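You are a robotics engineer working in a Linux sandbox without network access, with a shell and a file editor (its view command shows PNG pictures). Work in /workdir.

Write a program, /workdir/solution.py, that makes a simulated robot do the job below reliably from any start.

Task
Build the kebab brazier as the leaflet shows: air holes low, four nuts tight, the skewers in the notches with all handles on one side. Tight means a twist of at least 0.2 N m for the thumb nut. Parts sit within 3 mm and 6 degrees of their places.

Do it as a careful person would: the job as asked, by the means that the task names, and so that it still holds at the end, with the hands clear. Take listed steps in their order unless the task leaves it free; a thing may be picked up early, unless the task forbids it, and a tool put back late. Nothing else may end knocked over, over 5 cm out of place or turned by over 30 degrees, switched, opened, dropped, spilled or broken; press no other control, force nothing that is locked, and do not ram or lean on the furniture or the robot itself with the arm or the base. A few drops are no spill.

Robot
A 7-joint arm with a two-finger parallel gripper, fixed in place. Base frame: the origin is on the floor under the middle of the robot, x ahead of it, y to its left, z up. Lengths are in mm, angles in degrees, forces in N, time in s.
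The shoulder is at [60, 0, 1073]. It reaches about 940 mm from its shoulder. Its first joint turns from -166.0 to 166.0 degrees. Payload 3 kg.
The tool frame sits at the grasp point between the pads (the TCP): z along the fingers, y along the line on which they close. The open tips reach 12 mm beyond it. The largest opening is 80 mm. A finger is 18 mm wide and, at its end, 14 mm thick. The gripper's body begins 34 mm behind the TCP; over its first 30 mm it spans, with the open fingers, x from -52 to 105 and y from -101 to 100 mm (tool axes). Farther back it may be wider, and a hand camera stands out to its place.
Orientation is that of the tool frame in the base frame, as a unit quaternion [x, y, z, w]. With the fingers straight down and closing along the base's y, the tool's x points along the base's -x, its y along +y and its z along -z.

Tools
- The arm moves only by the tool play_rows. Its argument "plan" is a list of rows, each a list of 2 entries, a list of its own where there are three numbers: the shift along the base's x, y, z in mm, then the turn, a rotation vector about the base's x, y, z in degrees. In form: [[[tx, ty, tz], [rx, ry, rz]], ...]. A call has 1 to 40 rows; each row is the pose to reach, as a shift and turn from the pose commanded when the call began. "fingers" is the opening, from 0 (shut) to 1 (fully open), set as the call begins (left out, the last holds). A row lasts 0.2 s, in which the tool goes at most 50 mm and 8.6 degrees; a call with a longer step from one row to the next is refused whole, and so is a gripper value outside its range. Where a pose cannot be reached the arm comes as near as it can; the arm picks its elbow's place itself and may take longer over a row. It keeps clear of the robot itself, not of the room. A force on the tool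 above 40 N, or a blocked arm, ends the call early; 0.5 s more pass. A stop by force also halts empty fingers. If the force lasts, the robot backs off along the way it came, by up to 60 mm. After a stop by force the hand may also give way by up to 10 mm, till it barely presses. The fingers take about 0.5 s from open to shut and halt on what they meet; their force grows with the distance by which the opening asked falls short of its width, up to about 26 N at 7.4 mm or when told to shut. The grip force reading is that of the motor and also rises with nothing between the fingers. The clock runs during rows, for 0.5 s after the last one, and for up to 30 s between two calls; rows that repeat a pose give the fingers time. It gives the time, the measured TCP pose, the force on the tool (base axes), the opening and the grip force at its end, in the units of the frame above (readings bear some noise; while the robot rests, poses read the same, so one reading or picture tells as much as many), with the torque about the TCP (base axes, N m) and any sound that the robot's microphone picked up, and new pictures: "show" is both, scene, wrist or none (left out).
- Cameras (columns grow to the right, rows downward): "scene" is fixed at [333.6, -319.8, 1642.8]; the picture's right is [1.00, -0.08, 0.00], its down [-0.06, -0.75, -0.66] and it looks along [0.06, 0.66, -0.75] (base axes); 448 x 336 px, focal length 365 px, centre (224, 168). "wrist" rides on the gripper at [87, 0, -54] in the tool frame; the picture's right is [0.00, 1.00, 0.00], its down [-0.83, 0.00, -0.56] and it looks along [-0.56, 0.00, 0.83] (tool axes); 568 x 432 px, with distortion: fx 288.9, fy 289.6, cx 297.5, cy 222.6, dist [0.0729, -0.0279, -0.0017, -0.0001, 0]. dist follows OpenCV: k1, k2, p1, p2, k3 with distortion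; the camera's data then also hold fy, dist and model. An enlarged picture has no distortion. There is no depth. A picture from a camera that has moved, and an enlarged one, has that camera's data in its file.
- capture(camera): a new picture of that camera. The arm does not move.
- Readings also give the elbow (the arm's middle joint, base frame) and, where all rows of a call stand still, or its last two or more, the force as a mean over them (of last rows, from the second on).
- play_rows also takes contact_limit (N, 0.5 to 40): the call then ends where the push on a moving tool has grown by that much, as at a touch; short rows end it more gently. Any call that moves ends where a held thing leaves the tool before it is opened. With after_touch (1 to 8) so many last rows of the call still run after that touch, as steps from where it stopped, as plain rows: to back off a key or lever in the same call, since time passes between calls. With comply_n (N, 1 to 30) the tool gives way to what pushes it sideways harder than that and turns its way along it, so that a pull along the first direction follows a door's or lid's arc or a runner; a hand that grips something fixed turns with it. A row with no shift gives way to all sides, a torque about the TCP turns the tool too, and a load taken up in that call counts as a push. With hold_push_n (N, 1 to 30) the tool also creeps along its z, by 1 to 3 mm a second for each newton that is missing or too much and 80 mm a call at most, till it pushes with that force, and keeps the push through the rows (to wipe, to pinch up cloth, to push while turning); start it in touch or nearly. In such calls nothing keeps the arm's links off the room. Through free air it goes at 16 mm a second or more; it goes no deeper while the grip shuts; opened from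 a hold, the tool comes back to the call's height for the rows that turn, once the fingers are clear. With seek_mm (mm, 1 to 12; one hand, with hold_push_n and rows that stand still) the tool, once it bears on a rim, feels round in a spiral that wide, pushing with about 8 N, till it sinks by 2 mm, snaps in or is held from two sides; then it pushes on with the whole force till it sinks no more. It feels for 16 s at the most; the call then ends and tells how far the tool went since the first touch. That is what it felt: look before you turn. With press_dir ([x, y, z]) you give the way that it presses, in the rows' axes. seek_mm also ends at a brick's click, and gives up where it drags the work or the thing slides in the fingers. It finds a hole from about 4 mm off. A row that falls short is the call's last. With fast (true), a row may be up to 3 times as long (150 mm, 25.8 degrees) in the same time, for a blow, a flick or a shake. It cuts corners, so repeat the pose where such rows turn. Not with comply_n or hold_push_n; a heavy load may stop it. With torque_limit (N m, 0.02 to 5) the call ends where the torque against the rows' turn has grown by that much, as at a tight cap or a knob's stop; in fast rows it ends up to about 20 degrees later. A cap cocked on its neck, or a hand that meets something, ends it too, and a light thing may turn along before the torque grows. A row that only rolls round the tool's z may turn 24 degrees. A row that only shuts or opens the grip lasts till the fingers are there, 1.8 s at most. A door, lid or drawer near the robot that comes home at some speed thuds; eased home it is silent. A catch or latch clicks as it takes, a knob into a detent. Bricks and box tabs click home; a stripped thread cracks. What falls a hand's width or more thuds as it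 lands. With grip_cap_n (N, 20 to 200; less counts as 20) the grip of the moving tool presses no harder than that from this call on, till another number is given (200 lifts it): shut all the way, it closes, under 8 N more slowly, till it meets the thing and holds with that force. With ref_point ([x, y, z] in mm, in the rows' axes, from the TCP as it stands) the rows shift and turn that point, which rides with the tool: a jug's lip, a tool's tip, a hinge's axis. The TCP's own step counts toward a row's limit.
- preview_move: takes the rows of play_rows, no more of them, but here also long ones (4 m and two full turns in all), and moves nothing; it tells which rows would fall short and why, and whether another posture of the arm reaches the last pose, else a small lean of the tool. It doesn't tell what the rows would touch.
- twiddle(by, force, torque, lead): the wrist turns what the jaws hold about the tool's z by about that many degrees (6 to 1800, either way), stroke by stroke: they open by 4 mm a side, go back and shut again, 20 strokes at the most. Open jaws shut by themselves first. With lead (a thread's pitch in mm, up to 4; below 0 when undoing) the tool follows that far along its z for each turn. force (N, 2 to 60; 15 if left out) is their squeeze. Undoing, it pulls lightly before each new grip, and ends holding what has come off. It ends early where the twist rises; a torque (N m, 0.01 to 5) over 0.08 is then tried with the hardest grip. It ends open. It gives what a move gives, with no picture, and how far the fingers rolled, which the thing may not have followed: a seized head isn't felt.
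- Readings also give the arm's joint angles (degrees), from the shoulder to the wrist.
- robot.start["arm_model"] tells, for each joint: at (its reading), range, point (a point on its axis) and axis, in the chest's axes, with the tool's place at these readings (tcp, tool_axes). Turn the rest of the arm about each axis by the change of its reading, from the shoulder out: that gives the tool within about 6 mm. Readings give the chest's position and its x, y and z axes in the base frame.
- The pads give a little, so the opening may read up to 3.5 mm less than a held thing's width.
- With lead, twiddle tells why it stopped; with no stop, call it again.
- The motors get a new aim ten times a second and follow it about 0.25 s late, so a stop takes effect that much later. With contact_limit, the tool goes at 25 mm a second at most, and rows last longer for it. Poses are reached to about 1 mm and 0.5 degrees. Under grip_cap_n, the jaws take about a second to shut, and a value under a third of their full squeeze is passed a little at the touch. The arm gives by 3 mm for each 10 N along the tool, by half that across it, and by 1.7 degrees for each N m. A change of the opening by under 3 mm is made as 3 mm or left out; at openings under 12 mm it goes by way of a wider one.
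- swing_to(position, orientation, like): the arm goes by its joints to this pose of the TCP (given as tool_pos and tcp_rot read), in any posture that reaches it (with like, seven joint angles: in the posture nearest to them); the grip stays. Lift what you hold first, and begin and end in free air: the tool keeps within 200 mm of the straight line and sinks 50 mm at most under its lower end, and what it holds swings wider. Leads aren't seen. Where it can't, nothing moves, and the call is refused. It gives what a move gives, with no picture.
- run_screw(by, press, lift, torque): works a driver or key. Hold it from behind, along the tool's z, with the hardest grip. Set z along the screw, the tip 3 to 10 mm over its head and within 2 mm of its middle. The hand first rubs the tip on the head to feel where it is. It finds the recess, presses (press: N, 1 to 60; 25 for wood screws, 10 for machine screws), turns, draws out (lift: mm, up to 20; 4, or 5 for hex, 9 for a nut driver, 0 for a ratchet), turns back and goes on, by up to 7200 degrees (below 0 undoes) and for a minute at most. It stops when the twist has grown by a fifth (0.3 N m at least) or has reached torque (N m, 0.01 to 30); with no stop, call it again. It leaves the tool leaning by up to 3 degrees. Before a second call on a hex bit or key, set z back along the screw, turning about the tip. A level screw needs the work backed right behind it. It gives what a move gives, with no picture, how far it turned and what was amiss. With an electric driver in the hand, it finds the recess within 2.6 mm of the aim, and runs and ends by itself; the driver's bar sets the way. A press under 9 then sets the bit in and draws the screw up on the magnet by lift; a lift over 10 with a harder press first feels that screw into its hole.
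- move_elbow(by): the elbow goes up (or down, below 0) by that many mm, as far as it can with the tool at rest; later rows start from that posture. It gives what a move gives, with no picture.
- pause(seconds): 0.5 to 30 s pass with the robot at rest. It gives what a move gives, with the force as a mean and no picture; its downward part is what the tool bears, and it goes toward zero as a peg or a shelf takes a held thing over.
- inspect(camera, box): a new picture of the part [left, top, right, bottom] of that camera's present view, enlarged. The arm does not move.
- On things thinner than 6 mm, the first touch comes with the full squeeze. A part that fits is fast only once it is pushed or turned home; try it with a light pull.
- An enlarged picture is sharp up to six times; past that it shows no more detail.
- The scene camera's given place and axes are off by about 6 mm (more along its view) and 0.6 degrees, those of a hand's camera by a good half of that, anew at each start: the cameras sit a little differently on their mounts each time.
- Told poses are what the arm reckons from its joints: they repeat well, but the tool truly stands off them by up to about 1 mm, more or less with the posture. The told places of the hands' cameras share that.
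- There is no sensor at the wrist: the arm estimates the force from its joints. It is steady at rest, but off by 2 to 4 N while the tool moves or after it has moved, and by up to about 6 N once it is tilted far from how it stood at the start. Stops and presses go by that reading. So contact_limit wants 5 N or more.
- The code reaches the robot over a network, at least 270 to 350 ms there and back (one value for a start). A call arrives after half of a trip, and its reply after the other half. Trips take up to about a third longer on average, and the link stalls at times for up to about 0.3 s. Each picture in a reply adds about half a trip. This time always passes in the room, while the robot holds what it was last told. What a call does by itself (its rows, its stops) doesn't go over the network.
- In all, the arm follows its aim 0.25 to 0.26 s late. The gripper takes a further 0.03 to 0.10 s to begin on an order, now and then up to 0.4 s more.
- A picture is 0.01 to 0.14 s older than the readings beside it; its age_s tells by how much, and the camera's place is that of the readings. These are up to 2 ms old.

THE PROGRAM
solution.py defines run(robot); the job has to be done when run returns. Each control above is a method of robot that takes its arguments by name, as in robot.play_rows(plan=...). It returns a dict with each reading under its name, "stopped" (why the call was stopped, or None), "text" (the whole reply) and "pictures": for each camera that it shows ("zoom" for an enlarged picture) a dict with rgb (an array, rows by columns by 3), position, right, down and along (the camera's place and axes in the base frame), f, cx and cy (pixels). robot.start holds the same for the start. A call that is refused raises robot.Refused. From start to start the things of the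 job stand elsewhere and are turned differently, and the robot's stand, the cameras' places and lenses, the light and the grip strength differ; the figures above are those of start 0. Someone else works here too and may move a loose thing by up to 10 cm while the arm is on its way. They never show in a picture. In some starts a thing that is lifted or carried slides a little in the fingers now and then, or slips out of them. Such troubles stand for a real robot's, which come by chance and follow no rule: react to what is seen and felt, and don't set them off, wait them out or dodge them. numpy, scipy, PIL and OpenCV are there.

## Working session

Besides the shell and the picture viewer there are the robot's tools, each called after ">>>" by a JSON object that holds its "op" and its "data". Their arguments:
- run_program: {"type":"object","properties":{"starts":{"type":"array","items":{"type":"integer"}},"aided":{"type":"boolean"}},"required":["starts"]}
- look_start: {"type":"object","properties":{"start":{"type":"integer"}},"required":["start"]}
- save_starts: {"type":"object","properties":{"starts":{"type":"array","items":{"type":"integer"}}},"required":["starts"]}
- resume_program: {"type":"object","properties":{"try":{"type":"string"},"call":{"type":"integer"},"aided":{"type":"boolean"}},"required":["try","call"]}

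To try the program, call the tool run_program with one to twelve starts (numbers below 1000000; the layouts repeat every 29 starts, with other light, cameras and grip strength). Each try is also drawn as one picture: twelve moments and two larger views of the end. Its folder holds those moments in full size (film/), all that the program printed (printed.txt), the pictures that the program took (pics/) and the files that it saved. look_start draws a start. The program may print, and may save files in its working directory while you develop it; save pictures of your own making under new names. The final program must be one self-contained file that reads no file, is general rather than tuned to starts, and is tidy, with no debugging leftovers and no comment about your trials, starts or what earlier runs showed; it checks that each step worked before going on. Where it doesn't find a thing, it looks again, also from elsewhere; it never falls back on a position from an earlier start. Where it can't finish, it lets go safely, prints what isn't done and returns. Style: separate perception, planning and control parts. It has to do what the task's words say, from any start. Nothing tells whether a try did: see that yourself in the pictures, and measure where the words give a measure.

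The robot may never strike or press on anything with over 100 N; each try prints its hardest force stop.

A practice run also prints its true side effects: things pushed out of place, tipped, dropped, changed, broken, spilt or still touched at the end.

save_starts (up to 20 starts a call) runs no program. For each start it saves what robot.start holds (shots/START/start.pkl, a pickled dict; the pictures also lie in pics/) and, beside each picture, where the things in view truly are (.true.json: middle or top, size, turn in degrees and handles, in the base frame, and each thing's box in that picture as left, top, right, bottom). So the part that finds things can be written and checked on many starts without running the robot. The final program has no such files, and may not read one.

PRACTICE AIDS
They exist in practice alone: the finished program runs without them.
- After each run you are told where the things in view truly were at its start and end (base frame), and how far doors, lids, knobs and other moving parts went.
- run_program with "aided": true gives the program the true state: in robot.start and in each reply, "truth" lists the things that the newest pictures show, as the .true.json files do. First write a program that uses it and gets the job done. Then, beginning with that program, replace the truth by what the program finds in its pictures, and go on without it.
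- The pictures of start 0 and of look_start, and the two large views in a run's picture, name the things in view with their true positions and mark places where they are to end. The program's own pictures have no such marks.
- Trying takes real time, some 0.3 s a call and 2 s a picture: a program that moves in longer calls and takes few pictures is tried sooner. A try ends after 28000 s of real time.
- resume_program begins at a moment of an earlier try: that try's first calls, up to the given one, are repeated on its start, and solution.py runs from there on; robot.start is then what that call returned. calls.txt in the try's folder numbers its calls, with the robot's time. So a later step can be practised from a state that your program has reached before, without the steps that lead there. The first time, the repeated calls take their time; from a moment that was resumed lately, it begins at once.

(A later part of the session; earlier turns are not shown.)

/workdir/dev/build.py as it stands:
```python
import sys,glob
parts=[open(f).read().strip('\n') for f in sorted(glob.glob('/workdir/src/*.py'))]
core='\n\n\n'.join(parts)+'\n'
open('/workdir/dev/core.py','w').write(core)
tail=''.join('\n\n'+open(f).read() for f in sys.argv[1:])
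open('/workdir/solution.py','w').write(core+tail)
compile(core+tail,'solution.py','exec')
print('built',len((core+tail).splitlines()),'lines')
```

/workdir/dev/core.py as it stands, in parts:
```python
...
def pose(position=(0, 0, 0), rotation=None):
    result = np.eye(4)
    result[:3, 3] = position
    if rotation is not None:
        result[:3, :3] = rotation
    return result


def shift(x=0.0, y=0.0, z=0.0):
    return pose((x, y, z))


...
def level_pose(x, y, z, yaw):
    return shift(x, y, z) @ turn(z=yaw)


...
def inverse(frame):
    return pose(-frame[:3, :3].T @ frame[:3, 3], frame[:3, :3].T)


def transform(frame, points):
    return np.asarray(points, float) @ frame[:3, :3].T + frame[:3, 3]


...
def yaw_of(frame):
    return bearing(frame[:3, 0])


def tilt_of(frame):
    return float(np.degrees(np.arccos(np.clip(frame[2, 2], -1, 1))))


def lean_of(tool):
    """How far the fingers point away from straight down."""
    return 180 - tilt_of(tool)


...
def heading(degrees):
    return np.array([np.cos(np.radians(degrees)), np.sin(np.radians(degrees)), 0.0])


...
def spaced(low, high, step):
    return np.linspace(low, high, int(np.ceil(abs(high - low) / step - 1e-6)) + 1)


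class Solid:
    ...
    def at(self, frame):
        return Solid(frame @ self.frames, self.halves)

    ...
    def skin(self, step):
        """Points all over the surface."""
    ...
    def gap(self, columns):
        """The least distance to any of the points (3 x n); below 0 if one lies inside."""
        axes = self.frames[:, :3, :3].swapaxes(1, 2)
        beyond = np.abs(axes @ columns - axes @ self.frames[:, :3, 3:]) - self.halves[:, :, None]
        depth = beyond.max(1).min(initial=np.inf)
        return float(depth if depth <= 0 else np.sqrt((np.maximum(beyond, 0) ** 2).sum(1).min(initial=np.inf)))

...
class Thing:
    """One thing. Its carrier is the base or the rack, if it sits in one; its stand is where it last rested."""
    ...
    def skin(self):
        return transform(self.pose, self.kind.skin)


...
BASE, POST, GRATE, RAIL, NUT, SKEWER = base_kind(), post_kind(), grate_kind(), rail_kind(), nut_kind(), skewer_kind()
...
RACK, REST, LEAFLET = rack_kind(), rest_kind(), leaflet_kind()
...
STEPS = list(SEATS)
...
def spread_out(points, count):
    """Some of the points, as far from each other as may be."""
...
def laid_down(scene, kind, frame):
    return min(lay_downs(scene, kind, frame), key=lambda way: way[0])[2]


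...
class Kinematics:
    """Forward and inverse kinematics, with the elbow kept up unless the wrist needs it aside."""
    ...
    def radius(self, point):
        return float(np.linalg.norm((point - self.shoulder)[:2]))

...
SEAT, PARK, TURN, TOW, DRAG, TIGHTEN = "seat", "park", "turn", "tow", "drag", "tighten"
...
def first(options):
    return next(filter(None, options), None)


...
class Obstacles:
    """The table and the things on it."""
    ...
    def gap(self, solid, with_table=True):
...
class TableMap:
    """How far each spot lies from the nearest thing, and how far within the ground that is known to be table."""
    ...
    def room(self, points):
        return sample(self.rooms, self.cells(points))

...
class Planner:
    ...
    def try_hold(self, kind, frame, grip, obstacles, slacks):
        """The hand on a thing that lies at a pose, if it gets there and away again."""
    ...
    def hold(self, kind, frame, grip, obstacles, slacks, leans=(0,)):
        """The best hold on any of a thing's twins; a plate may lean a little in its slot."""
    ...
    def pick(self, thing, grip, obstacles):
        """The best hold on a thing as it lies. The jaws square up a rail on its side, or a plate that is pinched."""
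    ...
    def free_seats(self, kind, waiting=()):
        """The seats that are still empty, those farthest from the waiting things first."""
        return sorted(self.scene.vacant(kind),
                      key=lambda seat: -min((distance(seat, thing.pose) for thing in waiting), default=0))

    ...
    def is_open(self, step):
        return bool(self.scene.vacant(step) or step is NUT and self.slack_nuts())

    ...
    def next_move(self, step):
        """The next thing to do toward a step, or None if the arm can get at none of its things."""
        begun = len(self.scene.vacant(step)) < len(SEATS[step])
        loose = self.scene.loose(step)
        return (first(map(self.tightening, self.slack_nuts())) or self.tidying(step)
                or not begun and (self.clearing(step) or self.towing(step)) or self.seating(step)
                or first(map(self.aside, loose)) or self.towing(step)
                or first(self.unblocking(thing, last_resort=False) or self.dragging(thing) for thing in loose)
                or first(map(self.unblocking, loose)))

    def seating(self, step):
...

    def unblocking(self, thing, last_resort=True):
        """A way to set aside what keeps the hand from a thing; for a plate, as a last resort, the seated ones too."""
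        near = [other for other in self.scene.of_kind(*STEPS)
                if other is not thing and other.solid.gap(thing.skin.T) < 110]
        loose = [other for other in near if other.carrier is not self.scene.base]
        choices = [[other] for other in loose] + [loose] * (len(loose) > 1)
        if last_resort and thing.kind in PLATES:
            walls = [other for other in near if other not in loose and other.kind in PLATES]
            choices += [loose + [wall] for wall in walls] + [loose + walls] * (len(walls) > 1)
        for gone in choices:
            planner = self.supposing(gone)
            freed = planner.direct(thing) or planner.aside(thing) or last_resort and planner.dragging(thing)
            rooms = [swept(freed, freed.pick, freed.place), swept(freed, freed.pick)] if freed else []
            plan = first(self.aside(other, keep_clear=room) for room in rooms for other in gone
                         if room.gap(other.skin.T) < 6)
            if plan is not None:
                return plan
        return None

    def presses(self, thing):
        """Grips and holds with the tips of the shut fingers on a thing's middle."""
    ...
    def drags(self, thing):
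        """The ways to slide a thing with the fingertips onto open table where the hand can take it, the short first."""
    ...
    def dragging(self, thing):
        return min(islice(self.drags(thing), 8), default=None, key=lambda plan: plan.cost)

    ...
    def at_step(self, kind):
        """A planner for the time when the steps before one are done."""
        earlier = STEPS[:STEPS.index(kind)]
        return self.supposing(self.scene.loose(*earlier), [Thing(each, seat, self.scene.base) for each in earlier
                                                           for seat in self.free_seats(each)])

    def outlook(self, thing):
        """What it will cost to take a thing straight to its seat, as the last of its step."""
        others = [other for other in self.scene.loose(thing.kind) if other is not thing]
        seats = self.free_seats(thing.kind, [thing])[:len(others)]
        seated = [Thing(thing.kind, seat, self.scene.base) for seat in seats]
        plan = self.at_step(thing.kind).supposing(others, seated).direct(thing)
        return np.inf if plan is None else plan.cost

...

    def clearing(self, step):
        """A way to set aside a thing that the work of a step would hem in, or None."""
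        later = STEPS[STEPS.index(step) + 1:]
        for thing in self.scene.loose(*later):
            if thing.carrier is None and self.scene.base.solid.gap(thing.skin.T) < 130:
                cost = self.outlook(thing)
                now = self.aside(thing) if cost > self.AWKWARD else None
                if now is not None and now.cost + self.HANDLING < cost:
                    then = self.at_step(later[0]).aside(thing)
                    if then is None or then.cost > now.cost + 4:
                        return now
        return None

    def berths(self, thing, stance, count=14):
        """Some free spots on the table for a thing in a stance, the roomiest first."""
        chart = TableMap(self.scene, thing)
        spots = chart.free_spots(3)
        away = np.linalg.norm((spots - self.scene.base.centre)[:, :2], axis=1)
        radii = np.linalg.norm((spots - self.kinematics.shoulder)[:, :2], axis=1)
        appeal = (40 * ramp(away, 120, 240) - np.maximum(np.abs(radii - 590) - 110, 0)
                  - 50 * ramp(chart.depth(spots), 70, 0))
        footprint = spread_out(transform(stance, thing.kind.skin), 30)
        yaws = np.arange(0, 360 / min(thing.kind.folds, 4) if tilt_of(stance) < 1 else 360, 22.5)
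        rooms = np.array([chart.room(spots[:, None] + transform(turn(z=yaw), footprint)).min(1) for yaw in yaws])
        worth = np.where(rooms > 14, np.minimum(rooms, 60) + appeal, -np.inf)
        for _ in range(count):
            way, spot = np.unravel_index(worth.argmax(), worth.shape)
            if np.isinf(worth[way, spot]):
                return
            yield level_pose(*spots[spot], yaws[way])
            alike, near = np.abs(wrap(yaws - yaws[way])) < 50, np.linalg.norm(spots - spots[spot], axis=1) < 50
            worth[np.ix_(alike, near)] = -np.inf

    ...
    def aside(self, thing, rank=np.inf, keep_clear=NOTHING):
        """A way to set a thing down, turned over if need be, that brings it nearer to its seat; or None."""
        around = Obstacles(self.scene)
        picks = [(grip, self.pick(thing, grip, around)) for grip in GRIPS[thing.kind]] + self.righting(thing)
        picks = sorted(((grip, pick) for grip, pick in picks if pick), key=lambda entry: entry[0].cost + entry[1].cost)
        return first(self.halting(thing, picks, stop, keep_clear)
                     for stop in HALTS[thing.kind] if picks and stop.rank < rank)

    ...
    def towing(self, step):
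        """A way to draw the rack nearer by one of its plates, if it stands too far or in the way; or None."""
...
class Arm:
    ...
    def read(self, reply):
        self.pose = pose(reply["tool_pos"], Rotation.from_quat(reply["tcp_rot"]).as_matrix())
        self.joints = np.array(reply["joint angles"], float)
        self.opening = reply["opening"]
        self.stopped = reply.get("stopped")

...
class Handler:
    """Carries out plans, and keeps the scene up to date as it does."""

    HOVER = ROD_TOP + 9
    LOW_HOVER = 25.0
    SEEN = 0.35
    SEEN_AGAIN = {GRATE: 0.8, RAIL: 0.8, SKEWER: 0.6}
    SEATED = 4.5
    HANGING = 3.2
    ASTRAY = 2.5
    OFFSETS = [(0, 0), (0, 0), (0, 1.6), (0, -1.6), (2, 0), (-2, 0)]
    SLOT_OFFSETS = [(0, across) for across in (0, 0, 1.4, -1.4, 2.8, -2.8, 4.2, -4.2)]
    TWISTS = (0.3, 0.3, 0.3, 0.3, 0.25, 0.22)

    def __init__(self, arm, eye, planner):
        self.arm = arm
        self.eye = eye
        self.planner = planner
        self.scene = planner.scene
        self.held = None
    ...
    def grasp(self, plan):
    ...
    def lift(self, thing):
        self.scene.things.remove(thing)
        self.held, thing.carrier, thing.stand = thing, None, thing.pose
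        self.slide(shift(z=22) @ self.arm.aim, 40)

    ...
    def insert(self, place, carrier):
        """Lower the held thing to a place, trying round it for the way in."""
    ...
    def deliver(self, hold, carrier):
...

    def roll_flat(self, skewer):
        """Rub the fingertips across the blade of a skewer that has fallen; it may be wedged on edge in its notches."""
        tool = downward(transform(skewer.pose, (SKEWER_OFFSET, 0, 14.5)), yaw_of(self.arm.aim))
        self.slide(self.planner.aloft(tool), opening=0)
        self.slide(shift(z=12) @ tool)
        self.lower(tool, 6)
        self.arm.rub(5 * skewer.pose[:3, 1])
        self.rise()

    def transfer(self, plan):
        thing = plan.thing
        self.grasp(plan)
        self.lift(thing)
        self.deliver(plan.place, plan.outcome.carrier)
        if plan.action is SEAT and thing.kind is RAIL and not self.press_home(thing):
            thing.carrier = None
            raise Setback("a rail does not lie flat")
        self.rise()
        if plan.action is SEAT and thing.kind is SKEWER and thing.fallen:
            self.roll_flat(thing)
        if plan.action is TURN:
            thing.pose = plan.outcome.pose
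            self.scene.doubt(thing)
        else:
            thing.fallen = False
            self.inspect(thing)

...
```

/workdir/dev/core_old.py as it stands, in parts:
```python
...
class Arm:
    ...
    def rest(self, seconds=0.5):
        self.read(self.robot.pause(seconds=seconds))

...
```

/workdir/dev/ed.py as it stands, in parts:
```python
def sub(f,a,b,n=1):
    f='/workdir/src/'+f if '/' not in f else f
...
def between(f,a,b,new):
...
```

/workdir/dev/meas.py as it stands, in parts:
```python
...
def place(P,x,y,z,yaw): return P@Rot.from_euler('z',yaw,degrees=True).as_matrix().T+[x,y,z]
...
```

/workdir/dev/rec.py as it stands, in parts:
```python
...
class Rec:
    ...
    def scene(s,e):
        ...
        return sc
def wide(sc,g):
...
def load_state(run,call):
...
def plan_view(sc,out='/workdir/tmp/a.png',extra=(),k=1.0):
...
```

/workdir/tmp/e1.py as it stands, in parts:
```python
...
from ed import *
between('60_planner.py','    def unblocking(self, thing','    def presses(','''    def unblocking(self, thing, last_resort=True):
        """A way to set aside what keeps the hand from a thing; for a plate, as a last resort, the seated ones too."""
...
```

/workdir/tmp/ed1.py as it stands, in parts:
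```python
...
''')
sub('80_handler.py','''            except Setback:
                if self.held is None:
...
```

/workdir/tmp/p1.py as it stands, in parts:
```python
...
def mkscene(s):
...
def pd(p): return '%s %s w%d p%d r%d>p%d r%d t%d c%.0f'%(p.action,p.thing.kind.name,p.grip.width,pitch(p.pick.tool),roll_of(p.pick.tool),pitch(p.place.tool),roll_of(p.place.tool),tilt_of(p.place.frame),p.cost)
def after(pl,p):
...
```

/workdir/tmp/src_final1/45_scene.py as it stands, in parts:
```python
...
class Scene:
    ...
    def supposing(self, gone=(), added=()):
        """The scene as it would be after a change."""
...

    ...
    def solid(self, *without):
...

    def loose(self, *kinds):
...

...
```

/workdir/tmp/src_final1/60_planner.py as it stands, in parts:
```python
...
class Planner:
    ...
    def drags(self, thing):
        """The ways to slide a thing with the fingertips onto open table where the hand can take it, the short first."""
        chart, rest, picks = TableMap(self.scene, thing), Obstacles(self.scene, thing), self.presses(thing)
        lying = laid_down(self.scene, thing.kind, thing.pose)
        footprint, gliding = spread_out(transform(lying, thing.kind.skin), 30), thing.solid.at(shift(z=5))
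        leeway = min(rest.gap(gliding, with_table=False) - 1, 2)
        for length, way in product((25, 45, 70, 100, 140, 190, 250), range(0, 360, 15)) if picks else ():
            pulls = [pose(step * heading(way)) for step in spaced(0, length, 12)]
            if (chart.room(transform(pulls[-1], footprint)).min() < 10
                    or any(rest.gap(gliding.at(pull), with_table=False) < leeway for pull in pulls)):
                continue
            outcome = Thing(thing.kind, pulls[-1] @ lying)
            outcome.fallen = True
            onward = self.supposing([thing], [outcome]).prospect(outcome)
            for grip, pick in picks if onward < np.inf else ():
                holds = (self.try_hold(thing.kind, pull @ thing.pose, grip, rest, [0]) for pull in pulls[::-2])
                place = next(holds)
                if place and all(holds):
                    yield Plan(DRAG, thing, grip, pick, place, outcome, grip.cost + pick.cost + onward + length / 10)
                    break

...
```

```bash
cd /workdir && cat > tmp/w4.py <<'E'
import sys,time,glob,re; sys.path.insert(0,'/workdir/dev')
from rec import *
rows=[]
for pat in sys.argv[1:]:
  for d in sorted(glob.glob(f'/workdir/runs/{pat}_start*')):
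    try: R=Rec(d.split('/')[-1])
    except Exception as e: continue
    T={}
    for x in R.d['shots'][-4:]:
        for t in x['truth'] or []: T[t['name'],tuple(np.round(np.array(t['centre'])/8))]=t
    posts=[t['centre'] for t in T.values() if t['name']=='corner post']; rails=[t for t in T.values() if t['name']=='notched rail']
    if len(posts)!=4: continue
    c=np.mean(posts,0); P=np.array(posts)-c; u=np.linalg.svd(P[:,:2])[2][0]; u=u*np.sign(u[0]); B=level_pose(*c,np.degrees(np.arctan2(u[1],u[0])))
    txt=open(d+'/out.txt').read(); out=[]
    for t in T.values():
        if 'skewer' in t['name']:
            p=transform(inverse(B),t['centre']); n=round(p[0]/38)
            m=[m for m in re.finditer(r'PLAN #\d+ seat skewer \[(.*?)\] -> \[(.*?)\] w(\d+) x(-?\d+) p(-?\d+) r(\d+)>p(-?\d+)[^\n]*\n(.*?)(?=PLAN|END)',txt,re.S) if abs(float(m.group(2).split()[0])-38*n)<5]
            if not m: continue
            m=m[-1]; z=float(m.group(1).split()[2])
            rows.append((p[1]+24,z,int(m.group(3)),int(m.group(4)),int(m.group(5)),int(m.group(7)),'ROLLFLAT' in m.group(8),t['centre'][2],t.get('tilt'),p[0]-38*n))
A=np.array(rows,float)
for name,sel in (('rest',A[:,1]>21),('table',A[:,1]<=21),('handle',A[:,2]>10),('blade',A[:,2]<10),('rubbed',A[:,6]>0),('not rubbed',A[:,6]==0)):
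    if sel.any(): print(name,sel.sum(),'mean %.2f sd %.2f min %.1f max %.1f'%(A[sel,0].mean(),A[sel,0].std(),A[sel,0].min(),A[sel,0].max()),'z',np.unique(A[sel,7]),'tilt',np.unique(A[sel,8]),'across %.1f'%np.abs(A[sel,9]).max())
E
python3 tmp/w4.py 049 051 052 054
```

```text
rest 138 mean 2.60 sd 15.63 min -52.0 max 100.0 z [829.] tilt [ 0. 90.] across 16.0
table 57 mean 0.43 sd 1.30 min -2.2 max 3.2 z [829.] tilt [0.] across 1.2
handle 174 mean 2.28 sd 13.94 min -52.0 max 100.0 z [829.] tilt [ 0. 90.] across 16.0
blade 21 mean -0.64 sd 1.05 min -2.2 max 2.1 z [829.] tilt [0.] across 0.9
rubbed 1 mean -2.16 sd 0.00 min -2.2 max -2.2 z [829.] tilt [0.] across 0.0
not rubbed 194 mean 1.99 sd 13.24 min -52.0 max 100.0 z [829.] tilt [ 0. 90.] across 16.0
```

```bash
cd /workdir && sed -i "s/^A=np.array(rows,float)/A=np.array(rows,float); print('outliers',A[np.abs(A[:,0])>6]); A=A[np.abs(A[:,0])<=6]/" tmp/w4.py && cat >> tmp/w4.py <<'E'
H=A[A[:,2]>10]
for lo,hi in ((-50,-10),(-10,-3),(-3,3),(3,10),(10,50)):
    s=(H[:,4]>=lo)&(H[:,4]<hi)
    if s.any(): print('pick pitch',lo,hi,s.sum(),'%.2f %.2f'%(H[s,0].mean(),H[s,0].std()))
for lo,hi in ((-50,-10),(-10,-3),(-3,3),(3,10),(10,50)):
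    s=(H[:,5]>=lo)&(H[:,5]<hi)
    if s.any(): print('place pitch',lo,hi,s.sum(),'%.2f %.2f'%(H[s,0].mean(),H[s,0].std()))
print(np.histogram(A[:,0],np.arange(-4,4.1,1)))
E
python3 tmp/w4.py 049 051 052 054
```

```text
outliers [[-14.  24.  16. -70.   0.   0.   0. 829.   0.  14.]
 [ 99.  24.  16. -70.   0.   0.   0. 829.   0.  15.]
 [ 62.  24.  16. -70.   0.   0.   0. 829.   0.  15.]
 [ 24.  24.  16. -70.   0.   0.   0. 829.   0.  14.]
 [-52.  24.  16. -70.   0.   0.   0. 829.   0.  15.]
 [-14.  24.  16. -70.   0.   0.   0. 829.   0.  15.]
 [100.  24.  16. -70.   0.   0.   0. 829.   0.  15.]
 [ 62.  24.  16. -70.   0.   0.   0. 829.   0.  15.]
 [ 24.  24.  16. -70.   0.   0.   0. 829.   0.  16.]
 [-52.  24.  16. -70.   0.   0.   0. 829.  90.  15.]]
rest 128 mean 0.93 sd 0.86 min -1.7 max 2.8 z [829.] tilt [0.] across 1.1
table 57 mean 0.43 sd 1.30 min -2.2 max 3.2 z [829.] tilt [0.] across 1.2
handle 164 mean 0.96 sd 0.89 min -2.2 max 3.2 z [829.] tilt [0.] across 1.2
blade 21 mean -0.64 sd 1.05 min -2.2 max 2.1 z [829.] tilt [0.] across 0.9
rubbed 1 mean -2.16 sd 0.00 min -2.2 max -2.2 z [829.] tilt [0.] across 0.0
not rubbed 184 mean 0.79 sd 1.02 min -2.2 max 3.2 z [829.] tilt [0.] across 1.2
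pick pitch -50 -10 8 0.81 0.93
pick pitch -10 -3 54 1.06 1.02
pick pitch -3 3 91 0.97 0.78
pick pitch 3 10 7 0.05 0.69
pick pitch 10 50 4 1.17 0.31
place pitch -50 -10 7 0.68 0.92
place pitch -10 -3 50 1.08 1.05
place pitch -3 3 96 0.98 0.77
place pitch 3 10 7 0.05 0.69
place pitch 10 50 4 1.17 0.31
(array([ 0,  3, 11, 25, 55, 74, 16,  1]), array([-4., -3., -2., -1.,  0.,  1.,  2.,  3.,  4.]))
```

View /workdir/start0/pics/000_scene.png

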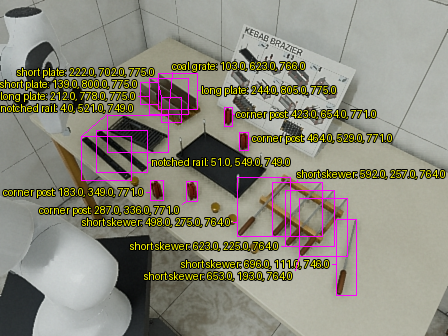

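```bash
cd /workdir && cat > tmp/e40.py <<'E'
import sys; sys.path.insert(0,'/workdir/dev')
from ed import *
sub('80_handler','''    ASTRAY = 2.5
''','''    ASTRAY = 2.5
    RUB_CREEP = 1.0
''')
sub('80_handler','''    def roll_flat(self, skewer):
        """Rub the fingertips across the blade of a skewer that has fallen; it may be wedged on edge in its notches."""
''','''    def may_be_rolled(self, skewer):
        """A skewer's square blade is sure to lie flat only across both bars of the rest."""
        return skewer.fallen or skewer.pose[2, 3] < self.scene.table + REST.size[2] or tilt_of(skewer.pose) > 4

    def roll_flat(self, skewer):
        """Rub across a blade that may be wedged on edge in its notches. It creeps a little toward its point."""
''')
sub('80_handler','''        thing = plan.thing
        self.grasp(plan)
        self.lift(thing)
        self.deliver(plan.place, plan.outcome.carrier)
''','''        thing, hold = plan.thing, plan.place
        rolled = plan.action is SEAT and thing.kind is SKEWER and self.may_be_rolled(thing)
        self.grasp(plan)
        self.lift(thing)
        self.deliver(hold._replace(frame=hold.frame @ shift(-self.RUB_CREEP * rolled)), plan.outcome.carrier)
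''')
sub('80_handler','''        if plan.action is SEAT and thing.kind is SKEWER and thing.fallen:
''','''        if rolled:
''')
sub('60_planner','''                or first(map(self.aside, loose)) or self.towing(step)
                or first(self.unblocking(thing, last_resort=False) or self.dragging(thing) for thing in loose)
                or first(map(self.unblocking, loose)))
''','''                or first(map(self.aside, loose)) or self.towing(step) or self.freeing(loose))
''')
sub('60_planner','''    def unblocking(self, thing, last_resort=True):
''','''    def freeing(self, things):
        """A way to make room at one of some things that the hand cannot take as they lie."""
        return (first(self.unblocking(thing, last_resort=False) or self.dragging(thing) for thing in things)
                or first(map(self.unblocking, things)))

    def unblocking(self, thing, last_resort=True):
''')
between('60_planner','''    def clearing(self, step):''','''    def berths(''','''    def clearing(self, step):
        """A way to move a thing that the work of a step would hem in, or None."""
        later, stuck = STEPS[STEPS.index(step) + 1:], []
        for thing in self.scene.loose(*later):
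            if thing.carrier is None and self.scene.base.solid.gap(thing.skin.T) < 130:
                cost = self.outlook(thing)
                now = self.aside(thing) if cost > self.AWKWARD else None
                if now is not None and now.cost + self.HANDLING < cost:
                    then = self.at_step(later[0]).aside(thing)
                    if then is None or then.cost > now.cost + 4:
                        return now
                elif cost == np.inf and self.is_walled_in(thing):
                    stuck.append(thing)
        return self.freeing(stuck)

    def is_walled_in(self, thing):
        """Whether, when its turn comes, the hand could not take a thing even with all other loose things gone."""
        others = [other for other in self.scene.loose(*STEPS) if other is not thing]
        return not self.at_step(thing.kind).supposing(others).aside(thing)

''')
E
python3 tmp/e40.py && grep -n "def between" -A12 dev/ed.py && grep -n "def supposing" -A14 src/45_scene.py && python3 dev/build.py && cat > tmp/p6.py <<'E'
import sys; sys.path.insert(0,'/workdir/dev'); sys.path.insert(0,'/workdir/tmp')
import p1
from rec import *
def sim(pl):
    sc=pl.scene; Bi=inverse(sc.base.pose); k=pl.kinematics; out=[]
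    for kind in STEPS:
        o=[]
        for it in range(30):
            if not pl.is_open(kind): break
            t0=time.time(); p=pl.next_move(kind); dt=time.time()-t0
            if p is None:
                o.append('NONE %s'%[transform(Bi,t.pose[:3,3]).round().tolist() for t in pl.scene.loose(kind)])
                pl=pl.supposing(pl.scene.loose(kind),[Thing(kind,x,sc.base) for x in pl.free_seats(kind)]); break
            if p.action is not SEAT or p.cost>20: o.append(p1.pd(p)+(' %s->%s'%(transform(Bi,p.thing.centre)[:2].round(),transform(Bi,p.outcome.centre)[:2].round()) if p.action is not SEAT else '')+(' %.0fs'%dt)*(dt>4))
            pl=p1.after(pl,p)
        if o: out.append(kind.name[:5]+': '+', '.join(o))
    return out
for s in sys.argv[1:]:
    if int(s)<20: sc,st=p1.mkscene(s); sc.ground=wide(sc,sc.ground); pl=Planner(Kinematics(st),sc)
    else: pl=load_state(f'056_start{s}',0)
    t0=time.time(); out=sim(pl); print(s,'%.0fs'%(time.time()-t0),' | '.join(out),flush=True)
E
sed -i 's/^import p1/import time, p1/' tmp/p6.py; export OMP_NUM_THREADS=1 OPENBLAS_NUM_THREADS=1; (python3 tmp/p6.py 25 20 21 22 > tmp/o1 2>&1 & python3 tmp/p6.py 23 24 26 27 28 > tmp/o2 2>&1; wait); cat tmp/o1 tmp/o2
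```

```text
python3.13: can't open file '/workdir/tmp/p6.py': [Errno 2] No such file or directory
python3.13: can't open file '/workdir/tmp/p6.py': [Errno 2] No such file or directoryTraceback (most recent call last):
  File "/workdir/tmp/e40.py", line 3, in <module>
    sub('80_handler','''    ASTRAY = 2.5
    ~~~^^^^^^^^^^^^^^^^^^^^^^^^^^^^^^^^^
    ''','''    ASTRAY = 2.5
    ^^^^^^^^^^^^^^^^^^^^^^^
        RUB_CREEP = 1.0
        ^^^^^^^^^^^^^^^
    ''')
    ^^^^
  File "/workdir/dev/ed.py", line 3, in sub
    s=open(f).read(); assert a in s,(f,a); open(f,'w').write(s.replace(a,b,n))
      ~~~~^^^
FileNotFoundError: [Errno 2] No such file or directory: '/workdir/src/80_handler'
sed: can't read tmp/p6.py: No such file or directory
```

```bash
cd /workdir && sed -i "s/'80_handler'/'80_handler.py'/; s/'60_planner'/'60_planner.py'/" tmp/e40.py && cat dev/ed.py && python3 tmp/e40.py; grep -n "def supposing" -A14 src/45_scene.py; python3 dev/build.py; cat > tmp/p6.py <<'E'
import sys; sys.path.insert(0,'/workdir/dev'); sys.path.insert(0,'/workdir/tmp')
import time, p1
from rec import *
def sim(pl):
    sc=pl.scene; Bi=inverse(sc.base.pose); k=pl.kinematics; out=[]
    for kind in STEPS:
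        o=[]
        for it in range(30):
            if not pl.is_open(kind): break
            t0=time.time(); p=pl.next_move(kind); dt=time.time()-t0
            if p is None:
                o.append('NONE %s'%[transform(Bi,t.pose[:3,3]).round().tolist() for t in pl.scene.loose(kind)])
                pl=pl.supposing(pl.scene.loose(kind),[Thing(kind,x,sc.base) for x in pl.free_seats(kind)]); break
            if p.action is not SEAT or p.cost>20: o.append(p1.pd(p)+(' %s->%s'%(transform(Bi,p.thing.centre)[:2].round(),transform(Bi,p.outcome.centre)[:2].round()) if p.action is not SEAT else '')+(' %.0fs'%dt)*(dt>4))
            pl=p1.after(pl,p)
        if o: out.append(kind.name[:5]+': '+', '.join(o))
    return out
for s in sys.argv[1:]:
    if int(s)<20: sc,st=p1.mkscene(s); sc.ground=wide(sc,sc.ground); pl=Planner(Kinematics(st),sc)
    else: pl=load_state(f'056_start{s}',0)
    t0=time.time(); out=sim(pl); print(s,'%.0fs'%(time.time()-t0),' | '.join(out),flush=True)
E
export OMP_NUM_THREADS=1 OPENBLAS_NUM_THREADS=1; (python3 tmp/p6.py 25 20 21 22 > tmp/o1 2>&1 & python3 tmp/p6.py 23 24 26 27 28 > tmp/o2 2>&1; wait); cat tmp/o1 tmp/o2
```

```text
def sub(f,a,b,n=1):
    f='/workdir/src/'+f if '/' not in f else f
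    s=open(f).read(); assert a in s,(f,a); open(f,'w').write(s.replace(a,b,n))
def between(f,a,b,new):
    f='/workdir/src/'+f if '/' not in f else f
    s=open(f).read(); i=s.index(a); j=s.index(b,i) if b else len(s); open(f,'w').write(s[:i]+new+s[j:])
90:    def supposing(self, gone=(), added=()):
91-        """The scene as it would be after a change."""
92-        scene = copy(self)
93-        scene.things = [thing for thing in self.things if thing not in gone] + list(added)
94-        return scene
95-
96-    @property
97-    def rack(self):
98-        return self.of_kind(RACK)[0]
99-
100-    @property
101-    def top(self):
102-        """How high over the table the parts reach."""
103-        return max(np.max(thing.solid.corners(), axis=(0, 1))[2] for thing in self.of_kind(BASE, *STEPS)) - self.table
104-
built 2878 lines
25 72s post: park skewer w5 p2 r0>p2 r0 t1 c28 [177.  28.]->[ 539. -166.] 44s, drag skewer w0 p0 r0>p0 r0 t1 c58 [ 10. 119.]->[ 77. 101.] 11s | long : tow long plate w3 p-13 r4>p-13 r4 t5 c45 [-311.  108.]->[-308.   69.] | skewe: seat skewer w16 p11 r0>p13 r0 t0 c39
20 4s 
21 31s skewe: drag skewer w0 p30 r0>p30 r0 t1 c57 [161.  48.]->[186.  48.] 16s, seat skewer w5 p15 r0>p13 r0 t0 c35
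22 17s nut: park nut w26 p32 r0>p32 r0 t0 c7 [  84. -103.]->[ 410. -201.] | skewe: seat skewer w16 p-19 r0>p-21 r0 t0 c20, seat skewer w5 p-8 r0>p-6 r0 t0 c26
23 10s skewe: seat skewer w5 p-15 r0>p-13 r0 t0 c25
24 2s 
26 25s short: park skewer w16 p13 r0>p15 r0 t1 c13 [192.  52.]->[-519.  -73.] | nut: park nut w26 p21 r0>p21 r0 t0 c4 [-132. -111.]->[-197. -175.] | skewe: drag skewer w0 p-30 r0>p-30 r0 t1 c56 [430.  35.]->[ 430. -105.] 5s, seat skewer w5 p-4 r0>p-6 r0 t0 c21
27 18s long : tow long plate w3 p-13 r2>p-13 r2 t2 c27 [-289.   85.]->[-290.   65.] | skewe: seat skewer w5 p-2 r0>p0 r0 t0 c24
28 7s post: park skewer w16 p11 r0>p11 r0 t1 c25 [169. -16.]->[ 553. -177.] | long : tow long plate w3 p-6 r4>p-6 r4 t5 c23 [-361.   60.]->[-352.   21.]
```

```bash
cd /workdir && cat > tmp/w5.py <<'E'
import sys,time; sys.path.insert(0,'/workdir/dev')
from rec import *
pl=load_state('056_start21',0); sc=pl.scene; Bi=inverse(sc.base.pose)
for t in sc.loose(SKEWER):
    a=pl.aside(t)
    print(transform(Bi,t.centre).round(),round(yaw_of(Bi@t.pose)),round(tilt_of(t.pose)),round(pl.kinematics.radius(t.centre)),pl.outlook(t),a and a.cost,pl.is_walled_in(t),sc.base.solid.gap(t.skin.T))
plan_view(sc)
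E
python3 tmp/w5.py
```

```text
[315.  82.  24.] 68 0 773 1.687500143809015 8.903848453121924 False 131.07968727445657
[218.   6.  24.] 86 0 661 19.37122006693566 18.166582668123514 False 73.01808594651264
[161.  48.   6.] 88 2 679 32.513061834482784 43.713427275586206 False 18.264452679992235
[ 282. -200.    6.] -2 2 521 5.329818562462828 11.615074668580533 False 120.03589304696736
[465. -81.   6.] 82 2 733 5.368702140622583 11.653958273027872 False 324.3103122291424
```

View /workdir/tmp/a.png

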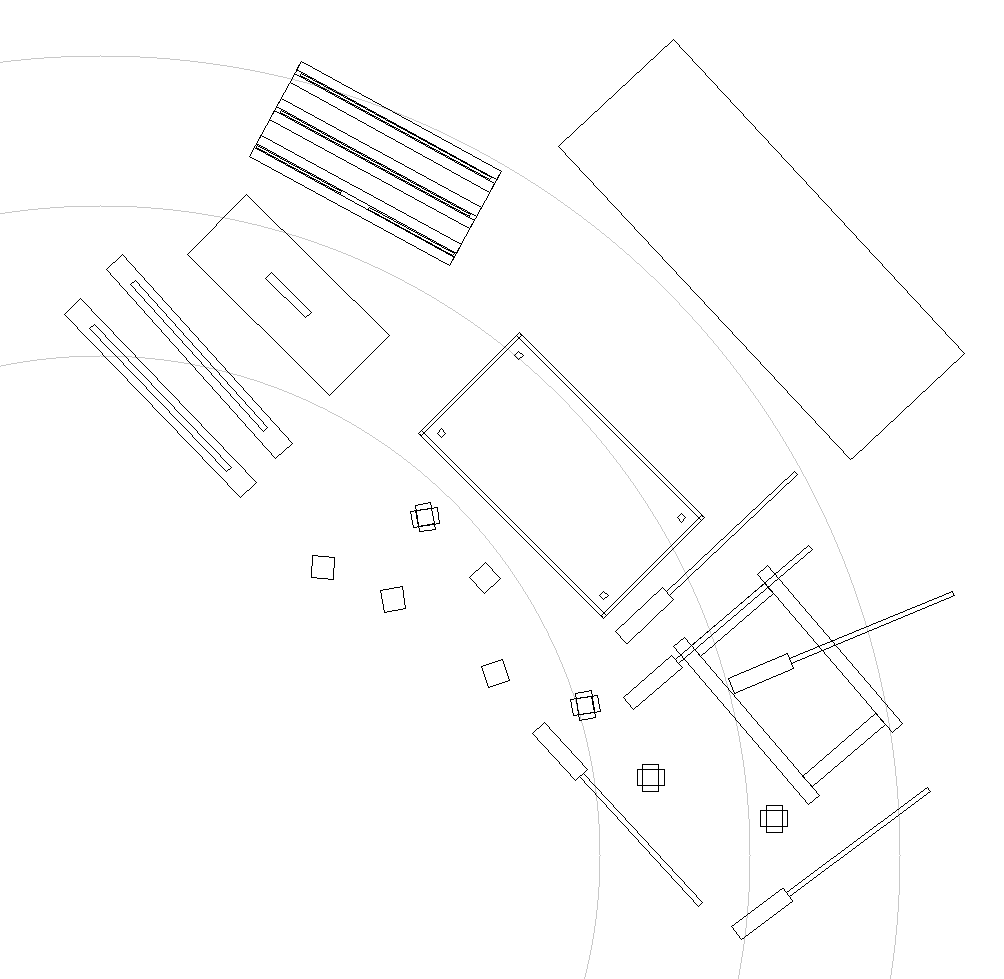

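```bash
cd /workdir && cat > tmp/w6.py <<'E'
import sys,time; sys.path.insert(0,'/workdir/dev')
from rec import *
pl=load_state('056_start25',0); sc=pl.scene; Bi=inverse(sc.base.pose)
t=max(sc.loose(SKEWER),key=lambda t:transform(Bi,t.centre)[1])
o=min(sc.loose(SKEWER),key=lambda u:np.linalg.norm(transform(Bi,u.centre)[:2]-(177,28)))
p2=pl.supposing([o]); t0=time.time()
for d in p2.drags(t):
    p3=p2.supposing([t],[d.outcome]); a=p3.aside(d.outcome)
    print('drag %.0f'%d.cost,transform(Bi,d.outcome.centre).round(),'outlook %.0f'%p3.outlook(d.outcome),'aside',a and round(a.cost),'pick %.0f place %.0f'%(d.pick.cost,d.place.cost),'%.0fs'%(time.time()-t0),flush=True)
E
python3 tmp/w6.py
```

```text
drag 67 [ 53. 108.   6.] outlook 53 aside 49 pick 9 place 0 7s
drag 58 [ 77. 101.   6.] outlook 42 aside 44 pick 9 place 2 10s
```

```bash
cd /workdir && python3 - <<'E'
import sys; sys.path.insert(0,'/workdir/dev')
from ed import *
sub('60_planner.py','''            pulls = [pose(step * heading(way)) for step in spaced(0, length, 12)]
''','''            pulls = [pose(step * heading(yaw_of(lying) + way)) for step in spaced(0, length, 12)]
''')
E
python3 dev/build.py; python3 tmp/w6.py;  export OMP_NUM_THREADS=1 OPENBLAS_NUM_THREADS=1; (python3 tmp/p6.py 25 > tmp/o1 2>&1 & python3 tmp/p6.py 21 26 > tmp/o2 2>&1; wait); cat tmp/o1 tmp/o2
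```

```text
built 2878 lines
drag 69 [ 51. 101.   6.] outlook 56 aside 50 pick 9 place 7 7s
drag 67 [ 54. 112.   6.] outlook 53 aside 54 pick 9 place 0 8s
drag 61 [ 79. 108.   6.] outlook 45 aside 48 pick 9 place 0 11s
25 76s post: park skewer w5 p2 r0>p2 r0 t1 c28 [177.  28.]->[ 539. -166.] 47s, drag skewer w0 p0 r0>p0 r0 t1 c61 [ 10. 119.]->[ 79. 108.] 13s | long : tow long plate w3 p-13 r4>p-13 r4 t5 c45 [-311.  108.]->[-308.   69.] | skewe: seat skewer w16 p11 r0>p13 r0 t0 c42
21 33s skewe: drag skewer w0 p30 r0>p30 r0 t1 c57 [161.  48.]->[185.  53.] 17s, seat skewer w5 p8 r0>p6 r0 t0 c34
26 25s short: park skewer w16 p13 r0>p15 r0 t1 c13 [192.  52.]->[-519.  -73.] | nut: park nut w26 p21 r0>p21 r0 t0 c4 [-132. -111.]->[-197. -175.] | skewe: drag skewer w0 p-30 r0>p-30 r0 t1 c56 [430.  35.]->[ 433. -105.] 5s, seat skewer w5 p-4 r0>p-6 r0 t0 c21
```

```bash
cd /workdir && cat > tmp/w7.py <<'E'
import sys,time; sys.path.insert(0,'/workdir/dev')
from rec import *
pl=load_state('056_start25',0); sc=pl.scene; Bi=inverse(sc.base.pose)
thing=max(sc.loose(SKEWER),key=lambda t:transform(Bi,t.centre)[1])
o=min(sc.loose(SKEWER),key=lambda u:np.linalg.norm(transform(Bi,u.centre)[:2]-(177,28)))
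self=pl.supposing([o])
chart, rest, picks = TableMap(self.scene, thing), Obstacles(self.scene, thing), self.presses(thing)
lying = laid_down(self.scene, thing.kind, thing.pose)
footprint, gliding = spread_out(transform(lying, thing.kind.skin), 30), thing.solid.at(shift(z=5))
for length,way in product((70,100,140,190),(180,195)):
    pulls = [pose(step * heading(yaw_of(lying) + way)) for step in spaced(0, length, 12)]
    outcome = Thing(thing.kind, pulls[-1] @ lying); outcome.fallen=True
    p=self.supposing([thing],[outcome])
    print(length,way,transform(Bi,outcome.centre).round(),'room %.0f'%chart.room(transform(pulls[-1], footprint)).min(),'gap %.0f'%min(rest.gap(gliding.at(pull), with_table=False) for pull in pulls),'outlook',p.outlook(outcome),
      [(round(yaw_of(Bi@pick.tool)),round(lean_of(pick.tool))) for grip,pick in picks if all(self.try_hold(thing.kind, pull @ thing.pose, grip, rest, [0]) for pull in pulls[::-2])])
E
python3 tmp/w7.py
```

```text
70 180 [ 79. 108.   6.] room 22 gap 15 outlook 44.72640891969152 [(-95, 0), (-75, 0), (-75, 15)]
70 195 [ 79. 127.   6.] room 17 gap 15 outlook inf [(-95, 0), (-95, 15), (125, 15)]
100 180 [108. 104.   6.] room 17 gap 15 outlook 39.2031322207487 []
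100 195 [109. 130.   6.] room 17 gap 15 outlook inf [(125, 15)]
140 180 [148.  97.   6.] room 11 gap 8 outlook inf []
140 195 [149. 134.   6.] room 13 gap 15 outlook inf []
190 180 [197.  89.   6.] room 3 gap 1 outlook inf []
190 195 [199. 139.   6.] room 0 gap -4 outlook inf []
```

```bash
cd /workdir && python3 dev/build.py dev/tail_log.py
```

```text
built 2978 lines
```

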